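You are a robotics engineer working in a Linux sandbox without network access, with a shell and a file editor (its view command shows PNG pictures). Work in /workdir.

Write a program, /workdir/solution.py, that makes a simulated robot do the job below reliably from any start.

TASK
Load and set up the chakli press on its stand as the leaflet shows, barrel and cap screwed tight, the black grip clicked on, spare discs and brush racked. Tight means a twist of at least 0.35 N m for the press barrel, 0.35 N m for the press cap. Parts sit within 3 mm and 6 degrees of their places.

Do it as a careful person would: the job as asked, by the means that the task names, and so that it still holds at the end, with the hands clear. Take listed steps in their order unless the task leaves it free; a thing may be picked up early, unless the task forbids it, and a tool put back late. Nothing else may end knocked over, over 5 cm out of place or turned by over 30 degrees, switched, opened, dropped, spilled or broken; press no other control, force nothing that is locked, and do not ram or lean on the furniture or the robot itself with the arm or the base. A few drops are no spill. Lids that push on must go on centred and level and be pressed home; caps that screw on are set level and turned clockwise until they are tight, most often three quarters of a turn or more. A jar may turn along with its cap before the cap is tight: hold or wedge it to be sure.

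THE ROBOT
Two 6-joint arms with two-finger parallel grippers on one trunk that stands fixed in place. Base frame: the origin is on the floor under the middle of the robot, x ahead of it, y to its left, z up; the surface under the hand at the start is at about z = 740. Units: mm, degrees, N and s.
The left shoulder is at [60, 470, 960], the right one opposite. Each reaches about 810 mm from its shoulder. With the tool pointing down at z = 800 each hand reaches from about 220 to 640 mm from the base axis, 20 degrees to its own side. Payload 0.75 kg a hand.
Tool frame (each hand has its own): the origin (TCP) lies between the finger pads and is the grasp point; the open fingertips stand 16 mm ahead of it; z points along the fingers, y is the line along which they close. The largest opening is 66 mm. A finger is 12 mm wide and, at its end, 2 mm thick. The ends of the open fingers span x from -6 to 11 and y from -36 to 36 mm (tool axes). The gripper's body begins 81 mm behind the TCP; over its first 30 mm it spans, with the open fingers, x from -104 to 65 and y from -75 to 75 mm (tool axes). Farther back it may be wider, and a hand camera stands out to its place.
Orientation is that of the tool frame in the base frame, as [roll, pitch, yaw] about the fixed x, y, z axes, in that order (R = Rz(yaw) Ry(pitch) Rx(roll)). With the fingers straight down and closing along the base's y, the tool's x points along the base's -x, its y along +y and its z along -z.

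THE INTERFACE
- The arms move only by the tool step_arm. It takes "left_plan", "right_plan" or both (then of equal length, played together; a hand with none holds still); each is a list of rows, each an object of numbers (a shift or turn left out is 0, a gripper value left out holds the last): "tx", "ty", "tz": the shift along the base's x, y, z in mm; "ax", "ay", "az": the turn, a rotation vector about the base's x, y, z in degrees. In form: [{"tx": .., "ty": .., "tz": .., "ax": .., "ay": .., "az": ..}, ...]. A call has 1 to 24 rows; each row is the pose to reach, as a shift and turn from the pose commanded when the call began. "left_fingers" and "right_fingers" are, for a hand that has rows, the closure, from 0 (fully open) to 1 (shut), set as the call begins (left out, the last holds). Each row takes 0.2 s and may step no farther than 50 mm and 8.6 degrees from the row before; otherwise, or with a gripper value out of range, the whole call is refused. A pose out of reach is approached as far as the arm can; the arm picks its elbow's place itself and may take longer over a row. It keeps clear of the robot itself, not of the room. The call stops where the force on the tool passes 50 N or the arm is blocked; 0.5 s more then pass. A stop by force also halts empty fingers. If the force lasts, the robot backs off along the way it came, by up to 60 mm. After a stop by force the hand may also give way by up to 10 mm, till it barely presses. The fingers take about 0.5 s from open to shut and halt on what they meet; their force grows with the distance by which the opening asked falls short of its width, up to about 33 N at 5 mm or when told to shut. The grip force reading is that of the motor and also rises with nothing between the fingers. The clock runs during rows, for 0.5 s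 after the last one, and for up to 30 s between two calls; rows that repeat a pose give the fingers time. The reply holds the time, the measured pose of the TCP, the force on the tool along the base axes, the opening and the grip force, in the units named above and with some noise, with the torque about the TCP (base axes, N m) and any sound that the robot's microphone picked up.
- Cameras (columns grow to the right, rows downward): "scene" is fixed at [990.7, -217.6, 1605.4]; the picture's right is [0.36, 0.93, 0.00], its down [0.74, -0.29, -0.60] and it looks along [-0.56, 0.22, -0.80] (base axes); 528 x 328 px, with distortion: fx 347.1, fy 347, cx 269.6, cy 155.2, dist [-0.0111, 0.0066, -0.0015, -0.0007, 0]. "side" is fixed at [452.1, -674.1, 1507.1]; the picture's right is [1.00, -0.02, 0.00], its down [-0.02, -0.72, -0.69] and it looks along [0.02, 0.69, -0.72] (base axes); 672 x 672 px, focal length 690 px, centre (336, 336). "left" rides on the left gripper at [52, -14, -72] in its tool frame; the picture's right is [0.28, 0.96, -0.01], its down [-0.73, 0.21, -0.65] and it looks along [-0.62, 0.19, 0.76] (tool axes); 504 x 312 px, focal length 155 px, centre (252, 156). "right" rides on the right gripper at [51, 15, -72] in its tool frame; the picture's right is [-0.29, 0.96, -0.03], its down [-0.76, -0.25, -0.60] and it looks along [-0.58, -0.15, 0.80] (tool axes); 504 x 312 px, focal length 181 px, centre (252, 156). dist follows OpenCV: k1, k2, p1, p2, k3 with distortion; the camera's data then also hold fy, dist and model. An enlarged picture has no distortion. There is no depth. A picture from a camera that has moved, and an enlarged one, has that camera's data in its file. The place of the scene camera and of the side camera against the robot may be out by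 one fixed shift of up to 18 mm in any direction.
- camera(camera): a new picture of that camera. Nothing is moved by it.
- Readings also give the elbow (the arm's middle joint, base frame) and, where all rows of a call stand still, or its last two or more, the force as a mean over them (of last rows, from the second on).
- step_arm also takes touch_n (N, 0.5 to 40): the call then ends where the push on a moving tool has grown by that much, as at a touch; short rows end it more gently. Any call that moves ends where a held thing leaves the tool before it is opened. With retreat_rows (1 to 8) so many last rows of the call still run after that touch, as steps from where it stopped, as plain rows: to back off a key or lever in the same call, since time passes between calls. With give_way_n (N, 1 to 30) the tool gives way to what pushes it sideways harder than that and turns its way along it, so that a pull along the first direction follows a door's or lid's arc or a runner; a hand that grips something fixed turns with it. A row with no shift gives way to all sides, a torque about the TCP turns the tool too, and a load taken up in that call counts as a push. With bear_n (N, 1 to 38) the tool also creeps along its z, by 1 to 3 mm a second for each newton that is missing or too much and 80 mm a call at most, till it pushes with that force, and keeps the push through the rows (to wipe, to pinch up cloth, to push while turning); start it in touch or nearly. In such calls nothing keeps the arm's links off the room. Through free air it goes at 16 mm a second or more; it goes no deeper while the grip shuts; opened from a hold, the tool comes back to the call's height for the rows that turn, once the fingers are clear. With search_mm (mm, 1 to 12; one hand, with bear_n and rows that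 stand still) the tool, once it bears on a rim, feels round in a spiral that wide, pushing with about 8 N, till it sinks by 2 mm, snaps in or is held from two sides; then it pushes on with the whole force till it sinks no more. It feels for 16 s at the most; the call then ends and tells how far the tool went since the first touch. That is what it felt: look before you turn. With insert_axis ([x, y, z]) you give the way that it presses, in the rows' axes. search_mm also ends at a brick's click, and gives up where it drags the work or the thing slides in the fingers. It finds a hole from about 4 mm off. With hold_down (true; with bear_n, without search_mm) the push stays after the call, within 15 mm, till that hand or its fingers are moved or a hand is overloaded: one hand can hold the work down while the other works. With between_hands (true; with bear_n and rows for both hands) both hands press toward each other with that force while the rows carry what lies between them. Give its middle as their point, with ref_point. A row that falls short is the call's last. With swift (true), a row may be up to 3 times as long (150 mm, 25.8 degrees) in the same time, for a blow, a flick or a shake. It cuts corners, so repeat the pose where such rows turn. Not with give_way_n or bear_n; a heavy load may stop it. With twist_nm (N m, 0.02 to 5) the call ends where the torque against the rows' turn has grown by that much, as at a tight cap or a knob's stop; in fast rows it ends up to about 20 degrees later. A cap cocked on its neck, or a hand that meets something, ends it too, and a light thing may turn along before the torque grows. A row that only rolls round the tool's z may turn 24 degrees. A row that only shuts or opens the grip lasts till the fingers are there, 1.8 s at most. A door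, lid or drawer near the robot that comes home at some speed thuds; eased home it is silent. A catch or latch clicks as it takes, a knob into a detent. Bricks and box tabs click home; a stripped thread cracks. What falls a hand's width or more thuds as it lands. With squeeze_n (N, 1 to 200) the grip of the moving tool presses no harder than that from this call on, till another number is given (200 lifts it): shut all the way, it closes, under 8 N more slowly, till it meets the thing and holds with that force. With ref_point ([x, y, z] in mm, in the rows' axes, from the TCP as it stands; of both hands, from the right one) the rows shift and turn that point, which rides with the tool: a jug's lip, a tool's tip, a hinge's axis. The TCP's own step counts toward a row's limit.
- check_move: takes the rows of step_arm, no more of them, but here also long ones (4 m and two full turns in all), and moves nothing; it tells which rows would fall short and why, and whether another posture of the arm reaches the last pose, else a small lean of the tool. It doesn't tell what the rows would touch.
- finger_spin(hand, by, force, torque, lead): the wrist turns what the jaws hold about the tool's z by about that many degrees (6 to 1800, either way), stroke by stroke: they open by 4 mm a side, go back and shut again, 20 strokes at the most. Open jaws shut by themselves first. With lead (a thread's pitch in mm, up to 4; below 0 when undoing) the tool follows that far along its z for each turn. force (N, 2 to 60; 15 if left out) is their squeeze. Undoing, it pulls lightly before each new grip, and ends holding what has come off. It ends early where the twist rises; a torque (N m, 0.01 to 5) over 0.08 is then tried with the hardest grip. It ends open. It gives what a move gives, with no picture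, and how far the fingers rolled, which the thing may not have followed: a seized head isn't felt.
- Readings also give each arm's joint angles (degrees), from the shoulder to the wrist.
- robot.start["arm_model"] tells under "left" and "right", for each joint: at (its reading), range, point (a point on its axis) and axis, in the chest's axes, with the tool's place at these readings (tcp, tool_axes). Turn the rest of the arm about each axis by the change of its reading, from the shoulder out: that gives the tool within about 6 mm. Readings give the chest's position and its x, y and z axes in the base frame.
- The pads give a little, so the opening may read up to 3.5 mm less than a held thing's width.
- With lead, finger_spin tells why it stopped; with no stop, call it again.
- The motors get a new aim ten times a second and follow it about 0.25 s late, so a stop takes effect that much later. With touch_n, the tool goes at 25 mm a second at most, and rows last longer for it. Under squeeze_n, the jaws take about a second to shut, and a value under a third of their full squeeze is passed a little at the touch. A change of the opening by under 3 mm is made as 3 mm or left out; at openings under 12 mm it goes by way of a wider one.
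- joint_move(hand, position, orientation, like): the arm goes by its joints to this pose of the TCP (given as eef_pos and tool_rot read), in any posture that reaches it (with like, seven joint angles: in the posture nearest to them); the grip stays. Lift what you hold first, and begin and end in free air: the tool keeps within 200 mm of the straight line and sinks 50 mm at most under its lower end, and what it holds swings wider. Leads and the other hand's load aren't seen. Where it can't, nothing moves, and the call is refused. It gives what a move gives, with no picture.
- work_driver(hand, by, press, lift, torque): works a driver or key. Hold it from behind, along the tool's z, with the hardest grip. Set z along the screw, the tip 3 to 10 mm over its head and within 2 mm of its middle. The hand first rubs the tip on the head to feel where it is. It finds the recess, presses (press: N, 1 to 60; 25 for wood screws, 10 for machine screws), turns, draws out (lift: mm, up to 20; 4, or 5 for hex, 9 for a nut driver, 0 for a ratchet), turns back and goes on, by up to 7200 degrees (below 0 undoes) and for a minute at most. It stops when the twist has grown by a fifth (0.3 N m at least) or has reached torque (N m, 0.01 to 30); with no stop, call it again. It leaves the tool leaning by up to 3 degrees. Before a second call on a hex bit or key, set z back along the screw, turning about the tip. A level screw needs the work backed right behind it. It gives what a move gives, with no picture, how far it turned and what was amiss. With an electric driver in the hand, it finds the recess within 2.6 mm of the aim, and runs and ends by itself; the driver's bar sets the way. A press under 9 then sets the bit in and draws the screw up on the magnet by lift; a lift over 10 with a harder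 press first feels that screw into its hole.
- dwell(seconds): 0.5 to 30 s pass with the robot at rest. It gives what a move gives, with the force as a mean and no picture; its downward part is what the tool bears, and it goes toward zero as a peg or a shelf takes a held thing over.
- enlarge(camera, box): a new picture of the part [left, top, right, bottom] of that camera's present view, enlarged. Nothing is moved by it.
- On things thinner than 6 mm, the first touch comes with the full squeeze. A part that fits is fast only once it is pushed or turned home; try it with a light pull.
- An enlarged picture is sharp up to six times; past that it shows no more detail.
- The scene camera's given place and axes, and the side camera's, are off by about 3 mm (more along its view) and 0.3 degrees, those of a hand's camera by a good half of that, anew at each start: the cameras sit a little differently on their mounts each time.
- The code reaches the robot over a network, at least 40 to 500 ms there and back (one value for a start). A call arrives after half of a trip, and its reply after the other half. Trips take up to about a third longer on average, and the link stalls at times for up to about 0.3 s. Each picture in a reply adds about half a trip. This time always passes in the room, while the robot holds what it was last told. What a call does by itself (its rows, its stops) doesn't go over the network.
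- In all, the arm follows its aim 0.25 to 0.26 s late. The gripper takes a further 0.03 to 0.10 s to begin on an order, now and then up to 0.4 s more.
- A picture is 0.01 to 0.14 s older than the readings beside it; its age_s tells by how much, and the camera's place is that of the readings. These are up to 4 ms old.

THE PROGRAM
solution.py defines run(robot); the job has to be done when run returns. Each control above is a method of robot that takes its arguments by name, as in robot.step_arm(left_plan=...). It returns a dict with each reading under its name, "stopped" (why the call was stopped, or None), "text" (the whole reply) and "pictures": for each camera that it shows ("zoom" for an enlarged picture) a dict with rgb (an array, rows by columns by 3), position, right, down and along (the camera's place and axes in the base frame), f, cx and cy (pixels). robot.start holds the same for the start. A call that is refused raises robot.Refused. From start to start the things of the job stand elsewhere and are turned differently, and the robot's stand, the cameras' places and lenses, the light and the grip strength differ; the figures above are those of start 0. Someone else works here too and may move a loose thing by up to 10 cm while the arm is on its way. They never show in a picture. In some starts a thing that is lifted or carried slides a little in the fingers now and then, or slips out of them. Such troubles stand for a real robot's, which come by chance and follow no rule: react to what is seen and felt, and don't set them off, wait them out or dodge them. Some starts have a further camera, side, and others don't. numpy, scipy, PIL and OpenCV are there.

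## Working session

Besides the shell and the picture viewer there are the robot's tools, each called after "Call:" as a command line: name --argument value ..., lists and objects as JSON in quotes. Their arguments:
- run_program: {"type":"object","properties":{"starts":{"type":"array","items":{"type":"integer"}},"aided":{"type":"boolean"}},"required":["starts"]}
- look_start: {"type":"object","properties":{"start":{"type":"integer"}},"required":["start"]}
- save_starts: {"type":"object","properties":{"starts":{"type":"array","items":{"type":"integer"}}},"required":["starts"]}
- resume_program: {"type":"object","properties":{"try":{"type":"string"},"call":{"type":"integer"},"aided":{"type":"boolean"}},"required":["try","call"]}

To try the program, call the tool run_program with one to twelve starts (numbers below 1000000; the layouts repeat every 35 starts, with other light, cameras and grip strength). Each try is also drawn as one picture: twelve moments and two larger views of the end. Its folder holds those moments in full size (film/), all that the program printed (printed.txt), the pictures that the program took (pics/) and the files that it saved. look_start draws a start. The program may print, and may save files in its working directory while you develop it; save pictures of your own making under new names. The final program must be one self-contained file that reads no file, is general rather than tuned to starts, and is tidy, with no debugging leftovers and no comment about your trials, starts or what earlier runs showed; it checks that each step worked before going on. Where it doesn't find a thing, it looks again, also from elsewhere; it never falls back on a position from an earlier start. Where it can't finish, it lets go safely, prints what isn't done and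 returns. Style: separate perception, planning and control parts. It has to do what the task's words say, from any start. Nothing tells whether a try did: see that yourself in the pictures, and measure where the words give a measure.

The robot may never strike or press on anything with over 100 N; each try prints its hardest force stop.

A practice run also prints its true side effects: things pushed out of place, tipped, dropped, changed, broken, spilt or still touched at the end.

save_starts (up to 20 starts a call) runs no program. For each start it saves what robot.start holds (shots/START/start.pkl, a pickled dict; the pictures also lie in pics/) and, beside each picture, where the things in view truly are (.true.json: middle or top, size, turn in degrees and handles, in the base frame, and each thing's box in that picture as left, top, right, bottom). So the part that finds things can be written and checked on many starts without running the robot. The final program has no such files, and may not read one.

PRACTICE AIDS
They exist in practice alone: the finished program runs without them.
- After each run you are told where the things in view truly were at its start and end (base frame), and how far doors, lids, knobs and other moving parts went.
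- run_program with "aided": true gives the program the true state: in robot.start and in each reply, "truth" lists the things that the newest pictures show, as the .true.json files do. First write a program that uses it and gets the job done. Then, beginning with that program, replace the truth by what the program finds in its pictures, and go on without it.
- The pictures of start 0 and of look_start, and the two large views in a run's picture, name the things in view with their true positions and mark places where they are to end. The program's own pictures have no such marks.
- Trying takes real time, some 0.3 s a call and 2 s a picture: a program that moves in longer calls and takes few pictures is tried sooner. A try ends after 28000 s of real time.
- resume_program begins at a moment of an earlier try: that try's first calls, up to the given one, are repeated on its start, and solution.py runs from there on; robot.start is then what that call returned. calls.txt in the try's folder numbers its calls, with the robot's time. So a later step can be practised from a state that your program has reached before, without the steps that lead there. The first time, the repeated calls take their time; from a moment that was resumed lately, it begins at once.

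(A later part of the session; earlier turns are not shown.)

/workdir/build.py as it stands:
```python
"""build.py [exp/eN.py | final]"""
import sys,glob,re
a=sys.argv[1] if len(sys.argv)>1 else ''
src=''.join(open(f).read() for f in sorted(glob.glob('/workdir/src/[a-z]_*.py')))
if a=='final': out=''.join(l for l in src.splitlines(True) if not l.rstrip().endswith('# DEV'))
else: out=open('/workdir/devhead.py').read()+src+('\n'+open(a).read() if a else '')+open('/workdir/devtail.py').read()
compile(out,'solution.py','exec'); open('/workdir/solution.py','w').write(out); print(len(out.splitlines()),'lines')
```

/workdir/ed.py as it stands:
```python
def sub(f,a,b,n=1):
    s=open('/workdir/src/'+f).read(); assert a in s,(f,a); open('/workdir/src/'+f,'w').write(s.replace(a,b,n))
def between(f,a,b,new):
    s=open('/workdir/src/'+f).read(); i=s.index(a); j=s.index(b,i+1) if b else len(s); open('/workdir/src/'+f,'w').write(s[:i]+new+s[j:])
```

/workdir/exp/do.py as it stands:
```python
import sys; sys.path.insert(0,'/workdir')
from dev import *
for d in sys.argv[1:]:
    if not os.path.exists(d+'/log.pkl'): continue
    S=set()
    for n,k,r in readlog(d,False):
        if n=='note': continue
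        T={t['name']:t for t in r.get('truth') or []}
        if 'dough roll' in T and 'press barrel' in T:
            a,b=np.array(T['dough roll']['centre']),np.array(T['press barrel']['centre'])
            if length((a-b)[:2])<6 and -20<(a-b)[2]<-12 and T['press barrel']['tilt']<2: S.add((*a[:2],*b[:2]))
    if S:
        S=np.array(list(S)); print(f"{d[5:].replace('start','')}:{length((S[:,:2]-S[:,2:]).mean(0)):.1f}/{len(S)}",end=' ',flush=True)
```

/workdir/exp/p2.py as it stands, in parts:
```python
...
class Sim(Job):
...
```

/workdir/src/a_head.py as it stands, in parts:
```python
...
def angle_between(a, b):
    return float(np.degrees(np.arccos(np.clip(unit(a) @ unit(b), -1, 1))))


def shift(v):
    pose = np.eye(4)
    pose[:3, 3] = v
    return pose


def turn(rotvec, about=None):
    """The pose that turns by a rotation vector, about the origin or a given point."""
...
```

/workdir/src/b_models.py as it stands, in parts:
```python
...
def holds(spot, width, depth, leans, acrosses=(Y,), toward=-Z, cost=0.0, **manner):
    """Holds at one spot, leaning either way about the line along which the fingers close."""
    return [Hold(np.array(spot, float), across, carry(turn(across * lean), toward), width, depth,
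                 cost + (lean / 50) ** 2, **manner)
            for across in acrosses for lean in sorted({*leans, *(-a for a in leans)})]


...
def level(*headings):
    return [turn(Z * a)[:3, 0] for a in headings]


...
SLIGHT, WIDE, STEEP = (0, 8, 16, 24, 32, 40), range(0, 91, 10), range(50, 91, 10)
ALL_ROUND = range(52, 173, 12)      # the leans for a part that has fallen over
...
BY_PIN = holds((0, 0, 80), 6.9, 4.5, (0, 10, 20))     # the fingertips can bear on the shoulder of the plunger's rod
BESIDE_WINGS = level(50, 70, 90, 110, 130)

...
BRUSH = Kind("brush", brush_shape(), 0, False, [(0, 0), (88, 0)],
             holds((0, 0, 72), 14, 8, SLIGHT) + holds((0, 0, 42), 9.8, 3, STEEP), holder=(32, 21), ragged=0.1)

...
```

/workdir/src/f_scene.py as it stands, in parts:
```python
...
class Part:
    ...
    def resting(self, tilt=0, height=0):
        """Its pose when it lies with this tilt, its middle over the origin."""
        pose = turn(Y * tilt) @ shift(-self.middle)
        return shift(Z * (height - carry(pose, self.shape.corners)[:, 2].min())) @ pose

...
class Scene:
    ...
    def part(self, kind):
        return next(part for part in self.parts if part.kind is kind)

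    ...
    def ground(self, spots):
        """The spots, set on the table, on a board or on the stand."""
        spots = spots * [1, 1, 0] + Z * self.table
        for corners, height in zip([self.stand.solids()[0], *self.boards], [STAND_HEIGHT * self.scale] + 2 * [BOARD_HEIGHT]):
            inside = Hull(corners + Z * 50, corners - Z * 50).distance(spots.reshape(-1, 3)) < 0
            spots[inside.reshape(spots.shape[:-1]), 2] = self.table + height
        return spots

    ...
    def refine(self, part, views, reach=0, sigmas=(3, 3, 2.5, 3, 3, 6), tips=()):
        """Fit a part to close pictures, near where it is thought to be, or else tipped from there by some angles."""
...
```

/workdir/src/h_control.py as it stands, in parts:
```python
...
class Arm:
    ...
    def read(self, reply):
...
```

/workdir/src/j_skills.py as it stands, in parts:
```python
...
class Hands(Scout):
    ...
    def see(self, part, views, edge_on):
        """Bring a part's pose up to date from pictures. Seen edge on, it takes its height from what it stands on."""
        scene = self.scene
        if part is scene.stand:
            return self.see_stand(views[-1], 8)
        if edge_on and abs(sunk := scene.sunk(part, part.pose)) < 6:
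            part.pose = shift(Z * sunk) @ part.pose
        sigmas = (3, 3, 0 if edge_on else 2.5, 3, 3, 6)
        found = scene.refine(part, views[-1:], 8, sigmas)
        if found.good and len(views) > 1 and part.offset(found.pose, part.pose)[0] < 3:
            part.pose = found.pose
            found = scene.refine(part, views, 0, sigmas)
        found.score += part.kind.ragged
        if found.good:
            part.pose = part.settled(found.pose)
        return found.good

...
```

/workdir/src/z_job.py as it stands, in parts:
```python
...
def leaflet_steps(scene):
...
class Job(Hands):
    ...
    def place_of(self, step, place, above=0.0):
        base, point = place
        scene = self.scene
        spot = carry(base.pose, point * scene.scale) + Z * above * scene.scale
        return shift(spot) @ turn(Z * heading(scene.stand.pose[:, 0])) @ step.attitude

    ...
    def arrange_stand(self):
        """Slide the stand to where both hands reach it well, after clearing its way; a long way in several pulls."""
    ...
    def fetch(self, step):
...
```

```bash
cd /workdir && cat > e.py <<'EOF'
from ed import sub
sub('j_skills.py','''            part.pose = found.pose
            found = scene.refine(part, views, 0, sigmas)
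''','''            part.pose = found.pose
            jointly = scene.refine(part, views, 0, sigmas)
            found = jointly if jointly.score > found.score - 0.055 else found
''')
sub('b_models.py','''             holds((0, 0, 72), 14, 8, SLIGHT) + holds((0, 0, 42), 9.8, 3, STEEP), holder=(32, 21), ragged=0.1)''',
'''             holds((0, 0, 72), 14, 8, SLIGHT) + holds((0, 0, 42), 9.8, 3, STEEP) + holds((0, 0, 72), 14, 4, ALL_ROUND[:7], cost=4)
             + holds((0, 0, 10), 9.8, 3, ALL_ROUND[1:6], cost=4), holder=(32, 21), ragged=0.1)''')
EOF
python e.py && python build.py && python lint.py; cat exp/p2.py | head -60; grep -n "def test\|max_line\|len(" lint.py | head
```

```text
2828 lines
"""offline whole-plan costs from logged scenes"""
import sys; sys.path.insert(0,'/workdir')
from dev import *
import dev
exec(open('src/z_job.py').read())
def load(rn):
    f=f'runs/{rn}/scene.pkl'
    if not os.path.exists(f):
        N={}
        for n,k,r in readlog(rn):
            if n=='start': N['start']=r
            if n=='note' and k in('cal','scene'): N[k]=r
            if 'scene' in N: break
        pickle.dump(N,open(f,'wb'))
    N=pickle.load(open(f,'rb')); rb=Stub(); rb.start=N['start']; A=[Arm(rb,h) for h in('left','right')]
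    stand,scale,c=N['cal']; sc=Scene(stand,scale); sc.boards,sc.edge,poses=N['scene']
    for p,q in zip(sc.parts,poses): p.pose=q
    if SEED:
        rng=np.random.default_rng([SEED,int(rn.split('start')[1])])
        mid=np.vstack(sc.boards).mean(0); F=sc.edge@shift(carry(inverse(sc.edge),mid)*[0,1,0])
        G=shift([rng.uniform(205,320),rng.uniform(-100,100),F[2,3]])@turn(Z*rng.uniform(-7,7)); M=G@inverse(F)
        for p in [sc.stand,*sc.parts]: p.pose=M@p.pose
        sc.boards=[carry(M,b) for b in sc.boards]; sc.edge=M@sc.edge
        if rng.random()<.3: sc.stand.pose=sc.stand.pose@turn(Z*180)
        b=sc.part(BARREL); b.pose=turn(Z*rng.choice([-60,0,60]),b.centre)@b.pose
    sc.note_holders()
    for a in A: a.offsets,a.mount=c[a.name]; a.measured=a.chain.solve(parking(a))-a.offsets
    return sc,A
class Sim(Job):
    def __init__(s,rn): s.scene,s.arms=load(rn); s.planner=Planner(s.scene,s.arms); s.active=None; s.out=[]; s.rng=np.random.default_rng(SEED)
    def get_bearings(s): pass
    def drag_stand(s,arm,move):
        arm.load=None
        sc=s.scene; a=s.planner.stand_cost(sc.stand.pose); g=shift(move)@sc.stand.pose if move.shape==(3,) else move
        d=difference(g,sc.stand.pose)
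        sc.move_stand(nudged(g,s.rng.normal(0,1,6)*[3,3,0,0,0,1.5]*(SEED>0))); s.out.append(f'drag({d[0]:.0f},{d[1]:.0f},{d[5]:.0f}){a:.0f}>{s.planner.stand_cost(sc.stand.pose):.0f}')
    def take(s,move):
        if not np.isfinite(move.cost): raise Stuck('x')
        part=move.part; a=move.arm; a.load,a.hold,a.grasp=part,move.hold,move.grasp; s.out.append(f'{"d" if part.kind is DISC else part.name[:3]}{a.name[0].upper()}{move.cost:.0f}'); return True
    def put_aside(s,arm,place): arm.load.pose=place; arm.load=None; s.out[-1]+='~'
    def mount(s,step):
        s.step=step; a=s.fetch(step); a.load=None; p=step.part; p.pose=s.place_of(step,step.seat); p.mounted=True
        v=min(s.planner.vantages(a,p,False)[0] for a in s.arms)
        if v>32: s.out.append(f'(v{v:.0f})')
    def screw(s,part,t):
        m,a=s.planner.stroke(part,t.holds); s.out.append(f'scr{a if np.isfinite(m.cost) else m.cost}')
    def screw_barrel(s,step): pass
    def check_plunger(s,step): pass
    def retighten_barrel(s,step): pass
    def screw_cap(s,step): s.screw(step.part,CAP_HOME)
    def click_grip(s,step):
        grip,cap=step.part,s.scene.part(CAP)
        s.out.append('brace%.0f'%s.planner.brace(carry(cap.pose,Z*CAP_HEIGHT*cap.scale)+Z*3,carry(grip.pose,Z*GRIP_HEIGHT*grip.scale))[0])
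SKIP_DISCS=False; SEED=int(os.environ.get('SEED',0))
def say(*a): pass
if __name__=='__main__':
  for rn in sys.argv[1:]:
    if ':' in rn: SEED=int(rn.split(':')[0]); rn=[l for l in open('exp/layouts').read().split() if l.endswith('start'+rn.split(':')[1])][0]
    rn=os.path.basename(rn); j=Sim(rn); t=time.time()
    try: j.work()
15:    if len(re.findall(r'\b'+d+r'\b',src))<2 and not d.startswith('_') and d!='run': print('unused',d)
17:    if len(l)>120 and not l.endswith('# DEV') and len(sys.argv)>1: print('long',i+1,len(l))
```

```bash
cd /workdir && cat > e.py <<'EOF'
from ed import sub
sub('b_models.py','''             holds((0, 0, 72), 14, 8, SLIGHT) + holds((0, 0, 42), 9.8, 3, STEEP) + holds((0, 0, 72), 14, 4, ALL_ROUND[:7], cost=4)
             + holds((0, 0, 10), 9.8, 3, ALL_ROUND[1:6], cost=4), holder=(32, 21), ragged=0.1)''',
'''             holds((0, 0, 72), 14, 8, SLIGHT) + holds((0, 0, 42), 9.8, 3, STEEP) + BY_EITHER_END,
             holder=(32, 21), ragged=0.1)''')
sub('b_models.py','''BESIDE_WINGS = level(''','''BY_EITHER_END = holds((0, 0, 72), 14, 4, ALL_ROUND[:7], cost=4) + holds((0, 0, 10), 9.8, 3, ALL_ROUND[1:6], cost=4)
BESIDE_WINGS = level(''')
EOF
python e.py && python build.py && cat > exp/p4.py <<'EOF'
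"""offline: a brush that has toppled in every direction"""
import sys; sys.path.insert(0,'/workdir')
__name__='x'
exec(open('/workdir/exp/p2.py').read())
for rn in sys.argv[1:]:
    rn=os.path.basename(rn); j=Sim(rn); j.steps=leaflet_steps(j.scene); j.arrange_stand(); sc=j.scene
    for st in j.steps[:-1]: st.part.pose=j.place_of(st,st.seat); st.part.mounted=True
    st=j.steps[-1]; p=st.part; home=p.pose; out=[]
    take=j.take
    def t(m):
        r=take(m); j.out[-1]+=f'@{m.hold.spot[2]:.0f}/{angle_between(m.hold.toward,-Z):.0f}'+('' if m.stopover is None else f'^{angle_between(m.stopover[:3,2],Z):.0f}'); return r
    j.take=t
    for yaw in [None,*range(0,360,45)]:
        if yaw is not None: p.pose=shift(sc.ground((home[:3,3]+turn(Z*yaw)[:3,0]*30)[None])[0])@turn(Z*yaw)@p.resting(88)
        j.out=[]
        try: a=j.fetch(st); a.load=None; r='>'.join(o[3:] for o in j.out)
        except (Stuck,Mishap) as e: r='X'+'>'.join(j.out)
        out.append(r)
    print(rn,*out)
EOF
python exp/p4.py 054_start205 054_start201 054_start202 054_start210
```

```text
2829 lines
054_start205 R0@72/8 R25@72/100^88~>R7@42/50^0~>R0@72/0 R26@72/100^88~>R7@42/50^0~>R0@72/0 R24@72/88^88~>R7@42/50^0~>R0@72/0 R14@72/64 R12@72/52^0~>R0@72/0 R17@72/64^0~>R0@72/8 R16@72/64 R16@72/64
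054_start201 R0@72/0 R19@72/88^0~>R0@72/0 R23@72/100^88~>R5@42/50 R14@72/76 R11@72/52 R12@72/52 R16@72/76 R16@72/76 R14@72/76
054_start202 R2@72/16 R22@72/88^0~>R2@72/16 R23@72/88^0~>R2@72/16 R16@72/76^0~>L1@72/16 R13@72/52^0~>L1@72/16 R16@72/52^0~>L1@72/16 X X X
054_start210 R2@72/24 R36@72/112^88~>R17@42/80^88~>R6@42/60 R37@72/112^88~>R17@42/80^88~>R6@42/60 R23@72/88^0~>R3@72/32 R17@72/76 R17@72/76 X X X
```

Call:
run_program --starts '[205,212,214,215,216,217,218,219,220,221,222,223]' --aided true

```text
start 205: the program ran to its end; ended at 1932 s after 951 calls; force stops 0; side effects: none; picture: runs/056_start205/film.png
truly, at the start (base frame, mm): press stand middle [420.0, 96.0, 763.0], turned -137.0 degrees; steel press disc middle [389.0, -230.0, 773.0], turned 86.0 degrees; steel press disc middle [417.0, -232.0, 773.0], turned 86.0 degrees; steel press disc middle [445.0, -234.0, 773.0], turned 86.0 degrees; steel press disc middle [473.0, -236.0, 773.0], turned 86.0 degrees; steel press disc middle [500.0, -238.0, 773.0], turned 86.0 degrees; steel press disc middle [528.0, -240.0, 773.0], turned 86.0 degrees; six sided press ring middle [520.0, 267.0, 761.0], turned -40.0 degrees; brass star disc middle [355.0, -145.0, 762.0], turned -87.0 degrees; dough roll middle [566.0, 482.0, 768.0], turned -178.0 degrees; press plunger middle [474.0, 440.0, 794.0], turned -48.0 degrees; steel wing grip middle [345.0, 353.0, 763.0], turned 115.0 degrees; blue disc brush middle [508.0, -132.0, 792.0], turned -66.0 degrees; press barrel middle [518.0, 371.0, 777.0], turned 109.0 degrees; press cap middle [422.0, 257.0, 766.0], turned -171.0 degrees; black palm grip middle [444.0, -118.0, 765.0], turned 116.0 degrees
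truly, at the end (base frame, mm): press stand middle [329.0, 62.0, 763.0], turned 111.0 degrees; steel press disc middle [313.0, -14.0, 774.0], turned 21.0 degrees; steel press disc middle [303.0, 10.0, 774.0], turned 21.0 degrees; steel press disc middle [293.0, 34.0, 774.0], turned 21.0 degrees; steel press disc middle [284.0, 58.0, 774.0], turned 21.0 degrees; steel press disc middle [275.0, 83.0, 774.0], turned 21.0 degrees; steel press disc middle [265.0, 107.0, 774.0], turned 21.0 degrees; six sided press ring middle [355.0, 72.0, 767.0], turned -131.0 degrees; brass star disc middle [355.0, 70.0, 766.0], turned 24.0 degrees; dough roll middle [354.0, 72.0, 794.0], turned 102.0 degrees; press plunger middle [355.0, 72.0, 862.0], turned -120.0 degrees; steel wing grip middle [354.0, 72.0, 835.0], turned 111.0 degrees; blue disc brush middle [348.0, 148.0, 805.0], turned -65.0 degrees; press barrel middle [355.0, 72.0, 808.0], turned -112.0 degrees; press cap middle [355.0, 72.0, 850.0], turned 83.0 degrees; black palm grip middle [355.0, 72.0, 902.0], turned 177.0 degrees

start 212: the program ran to its end; ended at 1025 s after 568 calls; force stops 0; side effects: none; picture: runs/056_start212/film.png
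truly, at the start (base frame, mm): press stand middle [503.0, 11.0, 772.0], turned -75.0 degrees; steel press disc middle [439.0, -303.0, 783.0], turned 97.0 degrees; steel press disc middle [469.0, -300.0, 783.0], turned 97.0 degrees; steel press disc middle [498.0, -296.0, 783.0], turned 97.0 degrees; steel press disc middle [527.0, -293.0, 783.0], turned 97.0 degrees; steel press disc middle [557.0, -289.0, 783.0], turned 97.0 degrees; steel press disc middle [586.0, -286.0, 783.0], turned 97.0 degrees; six sided press ring middle [534.0, 209.0, 771.0], turned 1.0 degrees; brass star disc middle [390.0, -221.0, 771.0], turned 82.0 degrees; dough roll middle [452.0, 305.0, 791.0], turned -38.0 degrees; press plunger middle [427.0, 475.0, 761.0], turned 55.0 degrees; steel wing grip middle [335.0, 267.0, 773.0], turned -95.0 degrees; blue disc brush middle [543.0, -181.0, 803.0], turned 61.0 degrees; press barrel middle [552.0, 359.0, 788.0], turned 67.0 degrees; press cap middle [420.0, 217.0, 776.0], turned 43.0 degrees; black palm grip middle [347.0, -54.0, 763.0], turned -108.0 degrees
truly, at the end (base frame, mm): press stand middle [384.0, -15.0, 772.0], turned -75.0 degrees; steel press disc middle [409.0, 64.0, 783.0], turned -165.0 degrees; steel press disc middle [417.0, 37.0, 783.0], turned -165.0 degrees; steel press disc middle [425.0, 11.0, 783.0], turned -165.0 degrees; steel press disc middle [432.0, -16.0, 783.0], turned -165.0 degrees; steel press disc middle [437.0, -43.0, 783.0], turned -165.0 degrees; steel press disc middle [584.0, -286.0, 783.0], turned 97.0 degrees; six sided press ring middle [534.0, 209.0, 771.0], turned 1.0 degrees; brass star disc middle [389.0, -221.0, 771.0], turned 82.0 degrees; dough roll middle [452.0, 305.0, 791.0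], turned -38.0 degrees; press plunger middle [427.0, 475.0, 761.0], turned 55.0 degrees; steel wing grip middle [335.0, 267.0, 773.0], turned -95.0 degrees; blue disc brush middle [541.0, -181.0, 803.0], turned 60.0 degrees; press barrel middle [552.0, 359.0, 788.0], turned 67.0 degrees; press cap middle [420.0, 217.0, 776.0], turned 43.0 degrees; black palm grip middle [476.0, -417.0, 763.0], turned -158.0 degrees
Stopped, because the spare disc cannot be reached. Not done: spare disc, spare disc, ring, star disc, barrel, dough, plunger, wing grip, cap, black grip, brush.

start 214: the program ran to its end; ended at 1631 s after 881 calls; force stops 0; side effects: none; picture: runs/056_start214/film.png
truly, at the start (base frame, mm): press stand middle [505.0, -22.0, 772.0], turned 87.0 degrees; steel press disc middle [422.0, -311.0, 783.0], turned 87.0 degrees; steel press disc middle [451.0, -312.0, 783.0], turned 87.0 degrees; steel press disc middle [480.0, -313.0, 783.0], turned 87.0 degrees; steel press disc middle [508.0, -315.0, 783.0], turned 87.0 degrees; steel press disc middle [537.0, -316.0, 783.0], turned 87.0 degrees; steel press disc middle [566.0, -317.0, 783.0], turned 87.0 degrees; six sided press ring middle [521.0, 173.0, 770.0], turned 18.0 degrees; brass star disc middle [385.0, -220.0, 771.0], turned -110.0 degrees; dough roll middle [586.0, 341.0, 789.0], turned -60.0 degrees; press plunger middle [595.0, 267.0, 803.0], turned 28.0 degrees; steel wing grip middle [341.0, 281.0, 772.0], turned -77.0 degrees; blue disc brush middle [551.0, -249.0, 802.0], turned -115.0 degrees; press barrel middle [523.0, 358.0, 786.0], turned 83.0 degrees; press cap middle [442.0, 208.0, 775.0], turned -128.0 degrees; black palm grip middle [457.0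, -215.0, 774.0], turned -139.0 degrees
truly, at the end (base frame, mm): press stand middle [342.0, -34.0, 772.0], turned 95.0 degrees; steel press disc middle [305.0, -105.0, 783.0], turned -174.0 degrees; steel press disc middle [300.0, -79.0, 783.0], turned -175.0 degrees; steel press disc middle [298.0, -52.0, 783.0], turned -175.0 degrees; steel press disc middle [295.0, -25.0, 783.0], turned -175.0 degrees; steel press disc middle [293.0, 2.0, 783.0], turned -175.0 degrees; steel press disc middle [291.0, 28.0, 783.0], turned -175.0 degrees; six sided press ring middle [370.0, -32.0, 777.0], turned -26.0 degrees; brass star disc middle [371.0, -31.0, 775.0], turned -97.0 degrees; dough roll middle [368.0, -31.0, 804.0], turned -105.0 degrees; press plunger middle [371.0, -32.0, 874.0], turned -10.0 degrees; steel wing grip middle [370.0, -31.0, 846.0], turned 94.0 degrees; blue disc brush middle [384.0, 47.0, 816.0], turned -131.0 degrees; press barrel middle [370.0, -32.0, 818.0], turned 119.0 degrees; press cap middle [370.0, -32.0, 862.0], turned 62.0 degrees; black palm grip middle [371.0, -32.0, 916.0], turned -96.0 degrees

start 215: the program ran to its end; ended at 1682 s after 920 calls; force stops 0; side effects: none; picture: runs/056_start215/film.png
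truly, at the start (base frame, mm): press stand middle [441.0, 119.0, 769.0], turned -5.0 degrees; steel press disc middle [430.0, -222.0, 781.0], turned 98.0 degrees; steel press disc middle [460.0, -218.0, 781.0], turned 98.0 degrees; steel press disc middle [489.0, -214.0, 781.0], turned 98.0 degrees; steel press disc middle [519.0, -210.0, 781.0], turned 98.0 degrees; steel press disc middle [549.0, -206.0, 781.0], turned 98.0 degrees; steel press disc middle [579.0, -202.0, 781.0], turned 98.0 degrees; six sided press ring middle [535.0, 310.0, 767.0], turned -149.0 degrees; brass star disc middle [378.0, -132.0, 768.0], turned -75.0 degrees; dough roll middle [306.0, 470.0, 787.0], turned -58.0 degrees; press plunger middle [553.0, 421.0, 802.0], turned -126.0 degrees; steel wing grip middle [336.0, 375.0, 768.0], turned -89.0 degrees; blue disc brush middle [537.0, -125.0, 801.0], turned -136.0 degrees; press barrel middle [512.0, 481.0, 784.0], turned 169.0 degrees; press cap middle [445.0, 264.0, 772.0], turned 156.0 degrees; black palm grip middle [456.0, -93.0, 772.0], turned -76.0 degrees
truly, at the end (base frame, mm): press stand middle [389.0, 57.0, 769.0], turned -10.0 degrees; steel press disc middle [328.0, 117.0, 781.0], turned 80.0 degrees; steel press disc middle [356.0, 111.0, 781.0], turned 80.0 degrees; steel press disc middle [384.0, 106.0, 781.0], turned 80.0 degrees; steel press disc middle [411.0, 99.0, 781.0], turned 80.0 degrees; steel press disc middle [439.0, 95.0, 781.0], turned 79.0 degrees; steel press disc middle [467.0, 91.0, 781.0], turned 80.0 degrees; six sided press ring middle [383.0, 28.0, 774.0], turned 108.0 degrees; brass star disc middle [384.0, 27.0, 772.0], turned 135.0 degrees; dough roll middle [386.0, 28.0, 803.0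], turned -7.0 degrees; press plunger middle [384.0, 28.0, 876.0], turned 178.0 degrees; steel wing grip middle [383.0, 28.0, 847.0], turned 171.0 degrees; blue disc brush middle [458.0, -9.0, 815.0], turned -158.0 degrees; press barrel middle [383.0, 28.0, 818.0], turned 146.0 degrees; press cap middle [383.0, 28.0, 864.0], turned 143.0 degrees; black palm grip middle [384.0, 28.0, 920.0], turned -37.0 degrees

start 216: the program ran to its end; ended at 1420 s after 817 calls; force stops 0; side effects: none; picture: runs/056_start216/film.png
truly, at the start (base frame, mm): press stand middle [453.0, -16.0, 770.0], turned 174.0 degrees; steel press disc middle [429.0, -342.0, 781.0], turned 91.0 degrees; steel press disc middle [459.0, -342.0, 781.0], turned 91.0 degrees; steel press disc middle [489.0, -342.0, 781.0], turned 91.0 degrees; steel press disc middle [520.0, -341.0, 781.0], turned 91.0 degrees; steel press disc middle [550.0, -341.0, 781.0], turned 91.0 degrees; steel press disc middle [580.0, -341.0, 781.0], turned 91.0 degrees; six sided press ring middle [521.0, 161.0, 767.0], turned 144.0 degrees; brass star disc middle [385.0, -252.0, 769.0], turned 84.0 degrees; dough roll middle [335.0, 320.0, 787.0], turned -152.0 degrees; press plunger middle [464.0, 294.0, 803.0], turned -46.0 degrees; steel wing grip middle [352.0, 227.0, 769.0], turned -81.0 degrees; blue disc brush middle [564.0, -247.0, 802.0], turned 120.0 degrees; press barrel middle [592.0, 292.0, 781.0], turned -40.0 degrees; press cap middle [437.0, 157.0, 772.0], turned -143.0 degrees; black palm grip middle [459.0, -225.0, 772.0], turned -83.0 degrees
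truly, at the end (base frame, mm): press stand middle [396.0, -85.0, 770.0], turned 177.0 degrees; steel press disc middle [465.0, -135.0, 781.0], turned 87.0 degrees; steel press disc middle [436.0, -135.0, 782.0], turned 87.0 degrees; steel press disc middle [408.0, -133.0, 782.0], turned 87.0 degrees; steel press disc middle [379.0, -130.0, 782.0], turned 87.0 degrees; steel press disc middle [352.0, -128.0, 782.0], turned 87.0 degrees; steel press disc middle [324.0, -126.0, 781.0], turned 87.0 degrees; six sided press ring middle [398.0, -54.0, 775.0], turned 115.0 degrees; brass star disc middle [398.0, -55.0, 773.0], turned 92.0 degrees; dough roll middle [395.0, -55.0, 804.0], turned -105.0 degrees; press plunger middle [398.0, -55.0, 877.0], turned -129.0 degrees; steel wing grip middle [398.0, -54.0, 848.0], turned 178.0 degrees; blue disc brush middle [318.0, -28.0, 816.0], turned 78.0 degrees; press barrel middle [398.0, -54.0, 819.0], turned 88.0 degrees; press cap middle [398.0, -54.0, 865.0], turned -69.0 degrees; black palm grip middle [398.0, -55.0, 921.0], turned -86.0 degrees

start 217: the program ran to its end; ended at 1687 s after 832 calls; force stops 0; side effects: none; picture: runs/056_start217/film.png
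truly, at the start (base frame, mm): press stand middle [449.0, -83.0, 769.0], turned -69.0 degrees; steel press disc middle [415.0, -423.0, 779.0], turned 98.0 degrees; steel press disc middle [443.0, -419.0, 779.0], turned 98.0 degrees; steel press disc middle [472.0, -416.0, 779.0], turned 98.0 degrees; steel press disc middle [500.0, -412.0, 779.0], turned 98.0 degrees; steel press disc middle [529.0, -408.0, 779.0], turned 98.0 degrees; steel press disc middle [557.0, -404.0, 779.0], turned 98.0 degrees; six sided press ring middle [536.0, 89.0, 767.0], turned -61.0 degrees; brass star disc middle [368.0, -339.0, 768.0], turned -84.0 degrees; dough roll middle [327.0, 289.0, 787.0], turned 171.0 degrees; press plunger middle [471.0, 289.0, 801.0], turned -85.0 degrees; steel wing grip middle [344.0, 199.0, 770.0], turned 71.0 degrees; blue disc brush middle [531.0, -296.0, 799.0], turned -143.0 degrees; press barrel middle [476.0, 232.0, 784.0], turned -6.0 degrees; press cap middle [422.0, 130.0, 772.0], turned 44.0 degrees; black palm grip middle [443.0, -314.0, 771.0], turned -97.0 degrees
truly, at the end (base frame, mm): press stand middle [413.0, -61.0, 769.0], turned -69.0 degrees; steel press disc middle [430.0, 18.0, 779.0], turned -159.0 degrees; steel press disc middle [438.0, -7.0, 780.0], turned -159.0 degrees; steel press disc middle [448.0, -33.0, 779.0], turned -159.0 degrees; steel press disc middle [458.0, -57.0, 779.0], turned -159.0 degrees; steel press disc middle [468.0, -82.0, 780.0], turned 21.0 degrees; steel press disc middle [478.0, -107.0, 780.0], turned 21.0 degrees; six sided press ring middle [386.0, -71.0, 773.0], turned -71.0 degrees; brass star disc middle [386.0, -71.0, 772.0], turned -59.0 degrees; dough roll middle [385.0, -71.0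, 800.0], turned -71.0 degrees; press plunger middle [387.0, -72.0, 870.0], turned -66.0 degrees; steel wing grip middle [386.0, -72.0, 843.0], turned -68.0 degrees; blue disc brush middle [394.0, -151.0, 812.0], turned -103.0 degrees; press barrel middle [386.0, -71.0, 815.0], turned 26.0 degrees; press cap middle [386.0, -71.0, 859.0], turned 22.0 degrees; black palm grip middle [387.0, -72.0, 912.0], turned -67.0 degrees

start 218: the program ran to its end; ended at 1502 s after 882 calls; force stops 0; side effects: none; picture: runs/056_start218/film.png
truly, at the start (base frame, mm): press stand middle [430.0, -9.0, 760.0], turned 97.0 degrees; steel press disc middle [486.0, -306.0, 772.0], turned 97.0 degrees; steel press disc middle [517.0, -302.0, 772.0], turned 97.0 degrees; steel press disc middle [548.0, -299.0, 772.0], turned 97.0 degrees; steel press disc middle [579.0, -295.0, 772.0], turned 97.0 degrees; steel press disc middle [610.0, -291.0, 772.0], turned 97.0 degrees; steel press disc middle [640.0, -288.0, 772.0], turned 97.0 degrees; six sided press ring middle [545.0, 168.0, 757.0], turned 145.0 degrees; brass star disc middle [437.0, -213.0, 759.0], turned 95.0 degrees; dough roll middle [358.0, 338.0, 778.0], turned -106.0 degrees; press plunger middle [427.0, 146.0, 793.0], turned -111.0 degrees; steel wing grip middle [377.0, 237.0, 758.0], turned 85.0 degrees; blue disc brush middle [588.0, -190.0, 793.0], turned 14.0 degrees; press barrel middle [511.0, 281.0, 775.0], turned -171.0 degrees; press cap middle [467.0, 197.0, 762.0], turned -59.0 degrees; black palm grip middle [493.0, -195.0, 763.0], turned -41.0 degrees
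truly, at the end (base frame, mm): press stand middle [387.0, -34.0, 760.0], turned 100.0 degrees; steel press disc middle [353.0, -114.0, 772.0], turned 10.0 degrees; steel press disc middle [346.0, -85.0, 772.0], turned -170.0 degrees; steel press disc middle [341.0, -57.0, 772.0], turned -170.0 degrees; steel press disc middle [336.0, -28.0, 772.0], turned -170.0 degrees; steel press disc middle [331.0, 1.0, 772.0], turned -171.0 degrees; steel press disc middle [326.0, 29.0, 772.0], turned -170.0 degrees; six sided press ring middle [418.0, -29.0, 765.0], turned 98.0 degrees; brass star disc middle [416.0, -29.0, 764.0], turned 136.0 degrees; dough roll middle [420.0, -29.0, 795.0], turned -56.0 degrees; press plunger middle [418.0, -30.0, 871.0], turned -162.0 degrees; steel wing grip middle [417.0, -29.0, 841.0], turned -80.0 degrees; blue disc brush middle [426.0, 56.0, 808.0], turned 4.0 degrees; press barrel middle [418.0, -29.0, 810.0], turned 82.0 degrees; press cap middle [418.0, -29.0, 858.0], turned -160.0 degrees; black palm grip middle [418.0, -30.0, 916.0], turned -41.0 degrees

start 219: the program ran to its end; ended at 1688 s after 908 calls; force stops 0; side effects: none; picture: runs/056_start219/film.png
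truly, at the start (base frame, mm): press stand middle [503.0, 5.0, 760.0], turned -88.0 degrees; steel press disc middle [436.0, -322.0, 771.0], turned 83.0 degrees; steel press disc middle [492.0, -323.0, 771.0], turned 102.0 degrees; steel press disc middle [522.0, -316.0, 771.0], turned 102.0 degrees; steel press disc middle [552.0, -310.0, 771.0], turned 102.0 degrees; steel press disc middle [582.0, -303.0, 771.0], turned 102.0 degrees; steel press disc middle [612.0, -297.0, 771.0], turned 102.0 degrees; six sided press ring middle [544.0, 168.0, 757.0], turned 167.0 degrees; brass star disc middle [403.0, -248.0, 759.0], turned -74.0 degrees; dough roll middle [433.0, 315.0, 777.0], turned -120.0 degrees; press plunger middle [599.0, 276.0, 793.0], turned 39.0 degrees; steel wing grip middle [339.0, 230.0, 758.0], turned -102.0 degrees; blue disc brush middle [584.0, -225.0, 792.0], turned -136.0 degrees; press barrel middle [591.0, 361.0, 770.0], turned -23.0 degrees; press cap middle [471.0, 178.0, 762.0], turned 63.0 degrees; black palm grip middle [487.0, -214.0, 762.0], turned -66.0 degrees
truly, at the end (base frame, mm): press stand middle [388.0, -38.0, 760.0], turned -88.0 degrees; steel press disc middle [431.0, 35.0, 772.0], turned -178.0 degrees; steel press disc middle [433.0, 7.0, 772.0], turned -178.0 degrees; steel press disc middle [435.0, -22.0, 771.0], turned -178.0 degrees; steel press disc middle [436.0, -50.0, 772.0], turned -178.0 degrees; steel press disc middle [436.0, -78.0, 772.0], turned -178.0 degrees; steel press disc middle [436.0, -108.0, 772.0], turned -178.0 degrees; six sided press ring middle [358.0, -39.0, 765.0], turned 151.0 degrees; brass star disc middle [358.0, -40.0, 763.0], turned -94.0 degrees; dough roll middle [356.0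, -40.0, 794.0], turned -14.0 degrees; press plunger middle [359.0, -39.0, 868.0], turned -3.0 degrees; steel wing grip middle [358.0, -40.0, 838.0], turned 93.0 degrees; blue disc brush middle [339.0, -121.0, 806.0], turned -93.0 degrees; press barrel middle [358.0, -39.0, 809.0], turned 111.0 degrees; press cap middle [358.0, -39.0, 856.0], turned 84.0 degrees; black palm grip middle [359.0, -39.0, 912.0], turned -45.0 degrees

start 220: the program ran to its end; ended at 1518 s after 868 calls; force stops 0; side effects: none; picture: runs/056_start220/film.png
truly, at the start (base frame, mm): press stand middle [455.0, 82.0, 765.0], turned -103.0 degrees; steel press disc middle [350.0, -258.0, 776.0], turned 94.0 degrees; steel press disc middle [378.0, -256.0, 776.0], turned 94.0 degrees; steel press disc middle [407.0, -254.0, 776.0], turned 94.0 degrees; steel press disc middle [436.0, -252.0, 776.0], turned 94.0 degrees; steel press disc middle [465.0, -250.0, 776.0], turned 94.0 degrees; steel press disc middle [494.0, -248.0, 776.0], turned 94.0 degrees; six sided press ring middle [496.0, 260.0, 764.0], turned -92.0 degrees; brass star disc middle [303.0, -171.0, 764.0], turned 78.0 degrees; dough roll middle [335.0, 225.0, 783.0], turned -31.0 degrees; press plunger middle [342.0, 551.0, 755.0], turned 129.0 degrees; steel wing grip middle [308.0, 340.0, 767.0], turned 92.0 degrees; blue disc brush middle [451.0, -151.0, 795.0], turned -165.0 degrees; press barrel middle [446.0, 403.0, 781.0], turned 15.0 degrees; press cap middle [381.0, 261.0, 769.0], turned 136.0 degrees; black palm grip middle [399.0, -163.0, 768.0], turned -1.0 degrees
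truly, at the end (base frame, mm): press stand middle [382.0, 29.0, 765.0], turned -103.0 degrees; steel press disc middle [439.0, 86.0, 776.0], turned 167.0 degrees; steel press disc middle [433.0, 59.0, 776.0], turned 168.0 degrees; steel press disc middle [429.0, 32.0, 776.0], turned 167.0 degrees; steel press disc middle [423.0, 6.0, 776.0], turned 167.0 degrees; steel press disc middle [416.0, -20.0, 776.0], turned 167.0 degrees; steel press disc middle [409.0, -46.0, 776.0], turned 167.0 degrees; six sided press ring middle [354.0, 36.0, 770.0], turned -105.0 degrees; brass star disc middle [354.0, 36.0, 768.0], turned -114.0 degrees; dough roll middle [353.0, 35.0, 797.0], turned -44.0 degrees; press plunger middle [354.0, 36.0, 868.0], turned 35.0 degrees; steel wing grip middle [354.0, 37.0, 840.0], turned 76.0 degrees; blue disc brush middle [316.0, -34.0, 809.0], turned -159.0 degrees; press barrel middle [354.0, 36.0, 812.0], turned 130.0 degrees; press cap middle [354.0, 36.0, 856.0], turned -172.0 degrees; black palm grip middle [354.0, 36.0, 909.0], turned -105.0 degrees

start 221: the program ran to its end; ended at 1397 s after 826 calls; force stops 0; side effects: none; picture: runs/056_start221/film.png
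truly, at the start (base frame, mm): press stand middle [460.0, -78.0, 772.0], turned -95.0 degrees; steel press disc middle [350.0, -385.0, 783.0], turned 88.0 degrees; steel press disc middle [379.0, -385.0, 783.0], turned 88.0 degrees; steel press disc middle [408.0, -386.0, 783.0], turned 88.0 degrees; steel press disc middle [437.0, -387.0, 783.0], turned 88.0 degrees; steel press disc middle [466.0, -388.0, 783.0], turned 88.0 degrees; steel press disc middle [496.0, -389.0, 783.0], turned 88.0 degrees; six sided press ring middle [502.0, 93.0, 770.0], turned -89.0 degrees; brass star disc middle [317.0, -290.0, 771.0], turned -80.0 degrees; dough roll middle [283.0, 75.0, 790.0], turned 146.0 degrees; press plunger middle [417.0, 198.0, 804.0], turned 27.0 degrees; steel wing grip middle [338.0, 190.0, 772.0], turned -97.0 degrees; blue disc brush middle [486.0, -320.0, 803.0], turned 172.0 degrees; press barrel middle [559.0, 283.0, 787.0], turned 9.0 degrees; press cap middle [428.0, 115.0, 775.0], turned -133.0 degrees; black palm grip middle [396.0, -284.0, 775.0], turned -105.0 degrees
truly, at the end (base frame, mm): press stand middle [422.0, -64.0, 772.0], turned -94.0 degrees; steel press disc middle [470.0, 1.0, 783.0], turned 176.0 degrees; steel press disc middle [470.0, -25.0, 783.0], turned -4.0 degrees; steel press disc middle [468.0, -53.0, 783.0], turned 177.0 degrees; steel press disc middle [467.0, -80.0, 783.0], turned 176.0 degrees; steel press disc middle [465.0, -107.0, 783.0], turned 176.0 degrees; steel press disc middle [461.0, -134.0, 783.0], turned 177.0 degrees; six sided press ring middle [393.0, -62.0, 777.0], turned -155.0 degrees; brass star disc middle [392.0, -61.0, 775.0], turned -76.0 degrees; dough roll middle [392.0, -62.0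, 805.0], turned 123.0 degrees; press plunger middle [393.0, -62.0, 876.0], turned -50.0 degrees; steel wing grip middle [393.0, -62.0, 847.0], turned 84.0 degrees; blue disc brush middle [367.0, -138.0, 816.0], turned -152.0 degrees; press barrel middle [393.0, -62.0, 819.0], turned 148.0 degrees; press cap middle [393.0, -62.0, 864.0], turned -54.0 degrees; black palm grip middle [393.0, -62.0, 918.0], turned -113.0 degrees

start 222: the program ran to its end; ended at 1358 s after 801 calls; force stops 0; side effects: none; picture: runs/056_start222/film.png
truly, at the start (base frame, mm): press stand middle [391.0, -2.0, 764.0], turned -15.0 degrees; steel press disc middle [375.0, -305.0, 775.0], turned 98.0 degrees; steel press disc middle [404.0, -301.0, 775.0], turned 98.0 degrees; steel press disc middle [432.0, -298.0, 775.0], turned 98.0 degrees; steel press disc middle [461.0, -294.0, 775.0], turned 98.0 degrees; steel press disc middle [490.0, -290.0, 775.0], turned 98.0 degrees; steel press disc middle [518.0, -286.0, 775.0], turned 98.0 degrees; six sided press ring middle [515.0, 289.0, 763.0], turned -69.0 degrees; brass star disc middle [331.0, -221.0, 764.0], turned -70.0 degrees; dough roll middle [576.0, 410.0, 770.0], turned -17.0 degrees; press plunger middle [393.0, 421.0, 797.0], turned 74.0 degrees; steel wing grip middle [327.0, 306.0, 765.0], turned 85.0 degrees; blue disc brush middle [473.0, -211.0, 795.0], turned 55.0 degrees; press barrel middle [481.0, 381.0, 780.0], turned -129.0 degrees; press cap middle [454.0, 230.0, 768.0], turned -150.0 degrees; black palm grip middle [408.0, -184.0, 767.0], turned 133.0 degrees
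truly, at the end (base frame, mm): press stand middle [343.0, -7.0, 764.0], turned -26.0 degrees; steel press disc middle [302.0, 64.0, 776.0], turned 64.0 degrees; steel press disc middle [327.0, 51.0, 776.0], turned 64.0 degrees; steel press disc middle [350.0, 39.0, 776.0], turned 64.0 degrees; steel press disc middle [375.0, 29.0, 776.0], turned 64.0 degrees; steel press disc middle [399.0, 15.0, 775.0], turned 64.0 degrees; steel press disc middle [422.0, 3.0, 775.0], turned 64.0 degrees; six sided press ring middle [330.0, -32.0, 769.0], turned -147.0 degrees; brass star disc middle [330.0, -33.0, 767.0], turned -67.0 degrees; dough roll middle [331.0, -32.0, 797.0], turned -71.0 degrees; press plunger middle [331.0, -33.0, 867.0], turned -43.0 degrees; steel wing grip middle [330.0, -32.0, 839.0], turned -27.0 degrees; blue disc brush middle [391.0, -85.0, 808.0], turned 140.0 degrees; press barrel middle [330.0, -32.0, 811.0], turned -67.0 degrees; press cap middle [330.0, -32.0, 855.0], turned 70.0 degrees; black palm grip middle [331.0, -33.0, 909.0], turned 177.0 degrees

start 223: the program ran to its end; ended at 1672 s after 842 calls; force stops 0; side effects: none; picture: runs/056_start223/film.png
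truly, at the start (base frame, mm): press stand middle [421.0, -86.0, 755.0], turned -7.0 degrees; steel press disc middle [320.0, -444.0, 766.0], turned 86.0 degrees; steel press disc middle [368.0, -440.0, 766.0], turned 92.0 degrees; steel press disc middle [397.0, -439.0, 766.0], turned 92.0 degrees; steel press disc middle [426.0, -439.0, 766.0], turned 92.0 degrees; steel press disc middle [455.0, -438.0, 766.0], turned 92.0 degrees; steel press disc middle [484.0, -437.0, 766.0], turned 92.0 degrees; six sided press ring middle [516.0, 109.0, 754.0], turned -130.0 degrees; brass star disc middle [297.0, -347.0, 754.0], turned 119.0 degrees; dough roll middle [326.0, 71.0, 773.0], turned -159.0 degrees; press plunger middle [349.0, 310.0, 788.0], turned -141.0 degrees; steel wing grip middle [317.0, 200.0, 756.0], turned 92.0 degrees; blue disc brush middle [446.0, -344.0, 785.0], turned -29.0 degrees; press barrel middle [512.0, 190.0, 771.0], turned -26.0 degrees; press cap middle [418.0, 111.0, 759.0], turned 21.0 degrees; black palm grip middle [374.0, -340.0, 757.0], turned -88.0 degrees
truly, at the end (base frame, mm): press stand middle [375.0, -52.0, 755.0], turned -13.0 degrees; steel press disc middle [320.0, 6.0, 766.0], turned 77.0 degrees; steel press disc middle [346.0, 1.0, 766.0], turned 77.0 degrees; steel press disc middle [372.0, -6.0, 766.0], turned 77.0 degrees; steel press disc middle [398.0, -12.0, 766.0], turned 77.0 degrees; steel press disc middle [425.0, -18.0, 766.0], turned 77.0 degrees; steel press disc middle [451.0, -23.0, 766.0], turned 77.0 degrees; six sided press ring middle [369.0, -81.0, 760.0], turned -135.0 degrees; brass star disc middle [369.0, -81.0, 758.0], turned -175.0 degrees; dough roll middle [368.0, -81.0, 787.0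], turned 168.0 degrees; press plunger middle [369.0, -81.0, 858.0], turned 114.0 degrees; steel wing grip middle [368.0, -81.0, 830.0], turned 169.0 degrees; blue disc brush middle [440.0, -118.0, 799.0], turned 107.0 degrees; press barrel middle [369.0, -81.0, 802.0], turned 145.0 degrees; press cap middle [369.0, -81.0, 846.0], turned -13.0 degrees; black palm grip middle [369.0, -81.0, 900.0], turned -96.0 degrees
```

```bash
cd /workdir; ./rs 056; python exp/do.py runs/056_* runs/054_*; ./lg 056_start212 | grep -vE "^[0-9]+ (see|settle|down|press|lifted|stand view|rim|lookout|held)" | tail -62 | cut -c1-130
```

```text
205: d0 d1 d0 d0 d1 d0 d1 d1 d2 d1 rin1 sta1! bar1 dou0 dou1 plu0 win1 cap3 bla1 bru0 bru1
212: d1 d1 d1 d1 d1! d0
214: d1 d1 d1 d1 d1 d1 rin2 sta0 bar1 dou1 plu0 win0! win1 cap3 bla1 bru0 bru1
215: d1 d1 d1 d1 d1 d1 rin1 sta0 bar2 dou1 plu0 win1 cap4 bla1 bru0 bru0! bru0 bru1
216: d1 d1 d1 d1 d1 d1 rin1 sta0 bar1 dou1 plu0 win1 cap3 bla1 bru1
217: d1 d1 d1 d1 d1 d1 rin2 sta0 bar1 dou1 plu0 win1 cap3 bla1 bru1
218: d1 d1 d1 d1 d1 d1 rin1 sta0 bar1 dou1 plu0 win1 cap3 bla1 bru0 bru1
219: d1 d1 d1 d1 d1 d1 rin1 sta0 bar1 dou1 plu0 win1 cap3 bla1! bru1
220: d0 d1 d0 d1 d0 d1 d1 d1 d0 d1 rin2 sta0 bar1 dou1 plu0 win1 cap3 bla1 bru0 bru1
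221: d1 d1 d1 d1 d1 d1 rin2 sta0 bar2 dou1 plu0 win1 cap3 bla1 bru1
222: d1 d1 d1 d1 d1 d1 rin1 sta0 bar1 dou1 plu0 win1 cap3 bla1 bru1
223: d1 d1 d1 d1 d1 d1 rin4 sta0 bar1 dou1 plu0 win1 cap3 bla1 bru1
056_205:0.6/7 056_214:1.3/9 056_215:1.1/11 056_216:2.1/8 056_217:0.5/3 056_218:2.4/5 056_219:2.5/6 056_220:1.1/2 056_221:0.7/6 056_222:0.6/10 056_223:1.2/7 054_188:1.9/7 054_202:1.0/1 054_203:0.8/5 054_204:0.7/5 054_205:0.4/11 054_206:0.6/4 054_207:0.6/5 054_208:0.4/4 054_209:2.6/7 054_210:0.7/4 054_211:0.5/6 168 dragged [-1.42 -0.3 -2.0] [-6.1 1.4 0.] 52.1 [10.8 -9. 2.]
169 dragged [-6.31 -3.8 -2.7] [-7.2 0.7 0.] 52.1 [11.3 -5. 3.7]
170 dragged [-8.71 -4.8 -2.7] [-8.8 -0.0 0.] 51.9 [11.6 -4.1 3.7]
171 dragged [-11.12 -5.7 -2.7] [-10.8 -1.1 0.] 51.7 [11.4 1.7 11.1]
172 dragged [-10.95 -5.7 -2.7] [-12.7 -2.1 0.] 51.7 [13.1 -0.2 13.1]
173 dragged [-9.84 -5.5 -2.4] [-14.5 -3.1 0.] 51.3 [13.2 3.8 14.5]
174 STOPPED step_arm stopped in row 5 (left hand): the arm was blocked (hand on something outside); the commanded pose is now the 
174 MISHAP the left arm was stopped: stopped in row 5 (left hand): the arm was blocked (hand on something outside); the commanded 
178 resync False [3.01 4.0 -4.6 0.6 0.3 0.7]
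181 stand shift [-80. -20. -0.] [] 20.16 0.35
196 closed stand gap 50.6 of 52.96 [-0.8 -0.0 -0.0 -0.1 -0.1 0.1]
197 dragged [0.5 -0.42 -2.1] [-10.5 -2.7 -0.] 52.6 [13.1 6.4 5.1]
198 dragged [0.53 -0.7 -3.6] [-10.4 -2.8 -0.] 52.6 [13.3 6.7 6.7]
204 stand shift [-60. -20. -0.] [] 11.22 0.35
216 closed stand gap 50.4 of 52.96 [-0.3 -0.7 -0.4 -0.1 -0.2 0.1]
217 dragged [0.13 -0.2 -1.6] [-10.4 -3.5 -0.] 51.7 [13. 7.6 4.9]
218 dragged [0.37 -1.1 -2.9] [-10.3 -3.7 -0.] 51.9 [11.5 7.7 7.2]
219 dragged [-0.43 -1.4 -3.9] [-10.4 -3.9 -0.] 51.7 [12.4 8.1 7.4]
225 stand shift [0. 0. 0.] [] 2.6 2.6
225 STEP spare disc 1.67 right [13. 0. 1.2] [-1. 0. 0.] False [-24. 27. 104. 0. 49. 73.]
233 closed spare disc gap 1.1 of 2.36 [-0.1 -0.5 -0.7 0.1 -0.0 0.0]
253 SITS spare disc [-69.81 45.9 9.2] [-0.3 0.9 0.2] 0.43
253 SITS spare disc [-69.81 45.9 9.2] [-0.3 0.9 0.2] 0.43
253 STEP spare disc 2.23 right [13. 0. 1.2] [-1. 0. 0.] False [-23. 31. 96. -0. 52. 74.]
262 closed spare disc gap 1.1 of 2.36 [-0.2 -0.3 -0.1 0.2 -0.0 -0.0]
281 SITS spare disc [-40.4 46.43 7.9] [0.5 -0.2 -1.0] 0.11
281 SITS spare disc [-40.4 46.43 7.9] [0.5 -0.2 -1.0] 0.11
281 STEP spare disc 2.24 right [13. 0. 1.2] [-1. 0. 0.] False [-22. 36. 88. -0. 56. 75.]
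288 closed spare disc gap 1.1 of 2.36 [-0.3 -0.2 -0.1 0.2 -0.0 0.1]
305 SITS spare disc [-13.16 47.4 8.4] [1.3 0.7 -0.5] 0.2
305 SITS spare disc [-13.16 47.4 8.4] [1.3 0.7 -0.5] 0.2
305 STEP spare disc 1.9 right [13. 0. 1.2] [-1. 0. 0.] False [-21. 41. 79. 0. 61. 76.]
312 closed spare disc gap 1.1 of 2.36 [0.3 0.7 1. -0.2 0.1 0.2]
329 SITS spare disc [14.48 47. 8.4] [0.7 0.9 -0.5] 0.25
329 SITS spare disc [14.48 47. 8.4] [0.7 0.9 -0.5] 0.25
329 STEP spare disc 1.69 right [13. 0. 1.2] [-1. 0. 0.] False [-20. 46. 68. -0. 66. 77.]
336 closed spare disc gap 1.1 of 2.36 [-0.4 0.4 0.2 -0.0 -0.0 0.0]
367 found spare disc [443.19 -59.2 795.1] [0.0 -0.7 0.6] 0.4 1.4
405 found spare disc [528.79 -264.2 779.0] [-0.1 0.9 -0.2] 0.6 3.15
411 found spare disc [528.79 -264.2 779.0] [-0.1 0.9 -0.2] 0.6 3.15
415 found spare disc [556.55 -94.9 771.0] [-0.9 0.1 -0.] 0.7 2.62
419 found spare disc [551.37 -95.1 771.1] [0.9 0.1 -0.0] 0.7 2.14
423 found spare disc [414.4 -397.67 779.6] [-0.1 0.9 0.1] 0.6 3.65
427 found spare disc [670.76 34.6 767.8] [0.8 0.2 0.4] 0.4 1.32
466 found spare disc [559.94 -379.9 771.5] [-0.1 0.9 -0.] 0.5 2.62
472 found spare disc [528.16 -294.4 783.8] [0.9 0.1 0.1] 0.6 2.56
476 found spare disc [466.71 -315.6 789.1] [0.9 0.1 0.1] 0.6 2.69
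480 SITS spare disc [311.94 54.0 3.9] [78.1 -254.2 -4.3] 83.34
480 SITS spare disc [311.94 54.0 3.9] [78.1 -254.2 -4.3] 83.34
480 MISHAP the spare disc does not sit in its place
480 STEP spare disc 8.52 right [3.2 0. 3.7] [0.7 0. -0.6] False [-19. 45. 73. -2. 68. -10.]
491 found spare disc [436.7 -309.44 784.9] [0.9 0.1 0.1] 0.6 2.45
495 found spare disc [436.7 -309.44 784.9] [0.9 0.1 0.1] 0.6 2.45
499 found spare disc [554.61 -294.2 777.7] [0.9 0.1 0.1] 0.5 2.41
503 found spare disc [555.51 -294.4 778.6] [0.9 0.1 0.2] 0.5 2.35
507 found spare disc [497.36 -304.6 777.1] [0.9 0.1 0.2] 0.5 2.25
511 found spare disc [420.43 -304.6 781.7] [0.9 0.1 0.1] 0.5 1.85
549 found spare disc [313.7 69.67 772.4] [-0.3 0.9 -0.] 0.4 0.61
553 found spare disc [598.25 -378.3 769.1] [-0.1 0.9 0.2] 0.6 4.29
559 found spare disc [499.1 -389.91 778.7] [-0.1 0.9 0.2] 0.6 3.44
563 found spare disc [670.75 33.9 767.8] [0.8 0.2 0.4] 0.5 2.47
568 END mem 269
```

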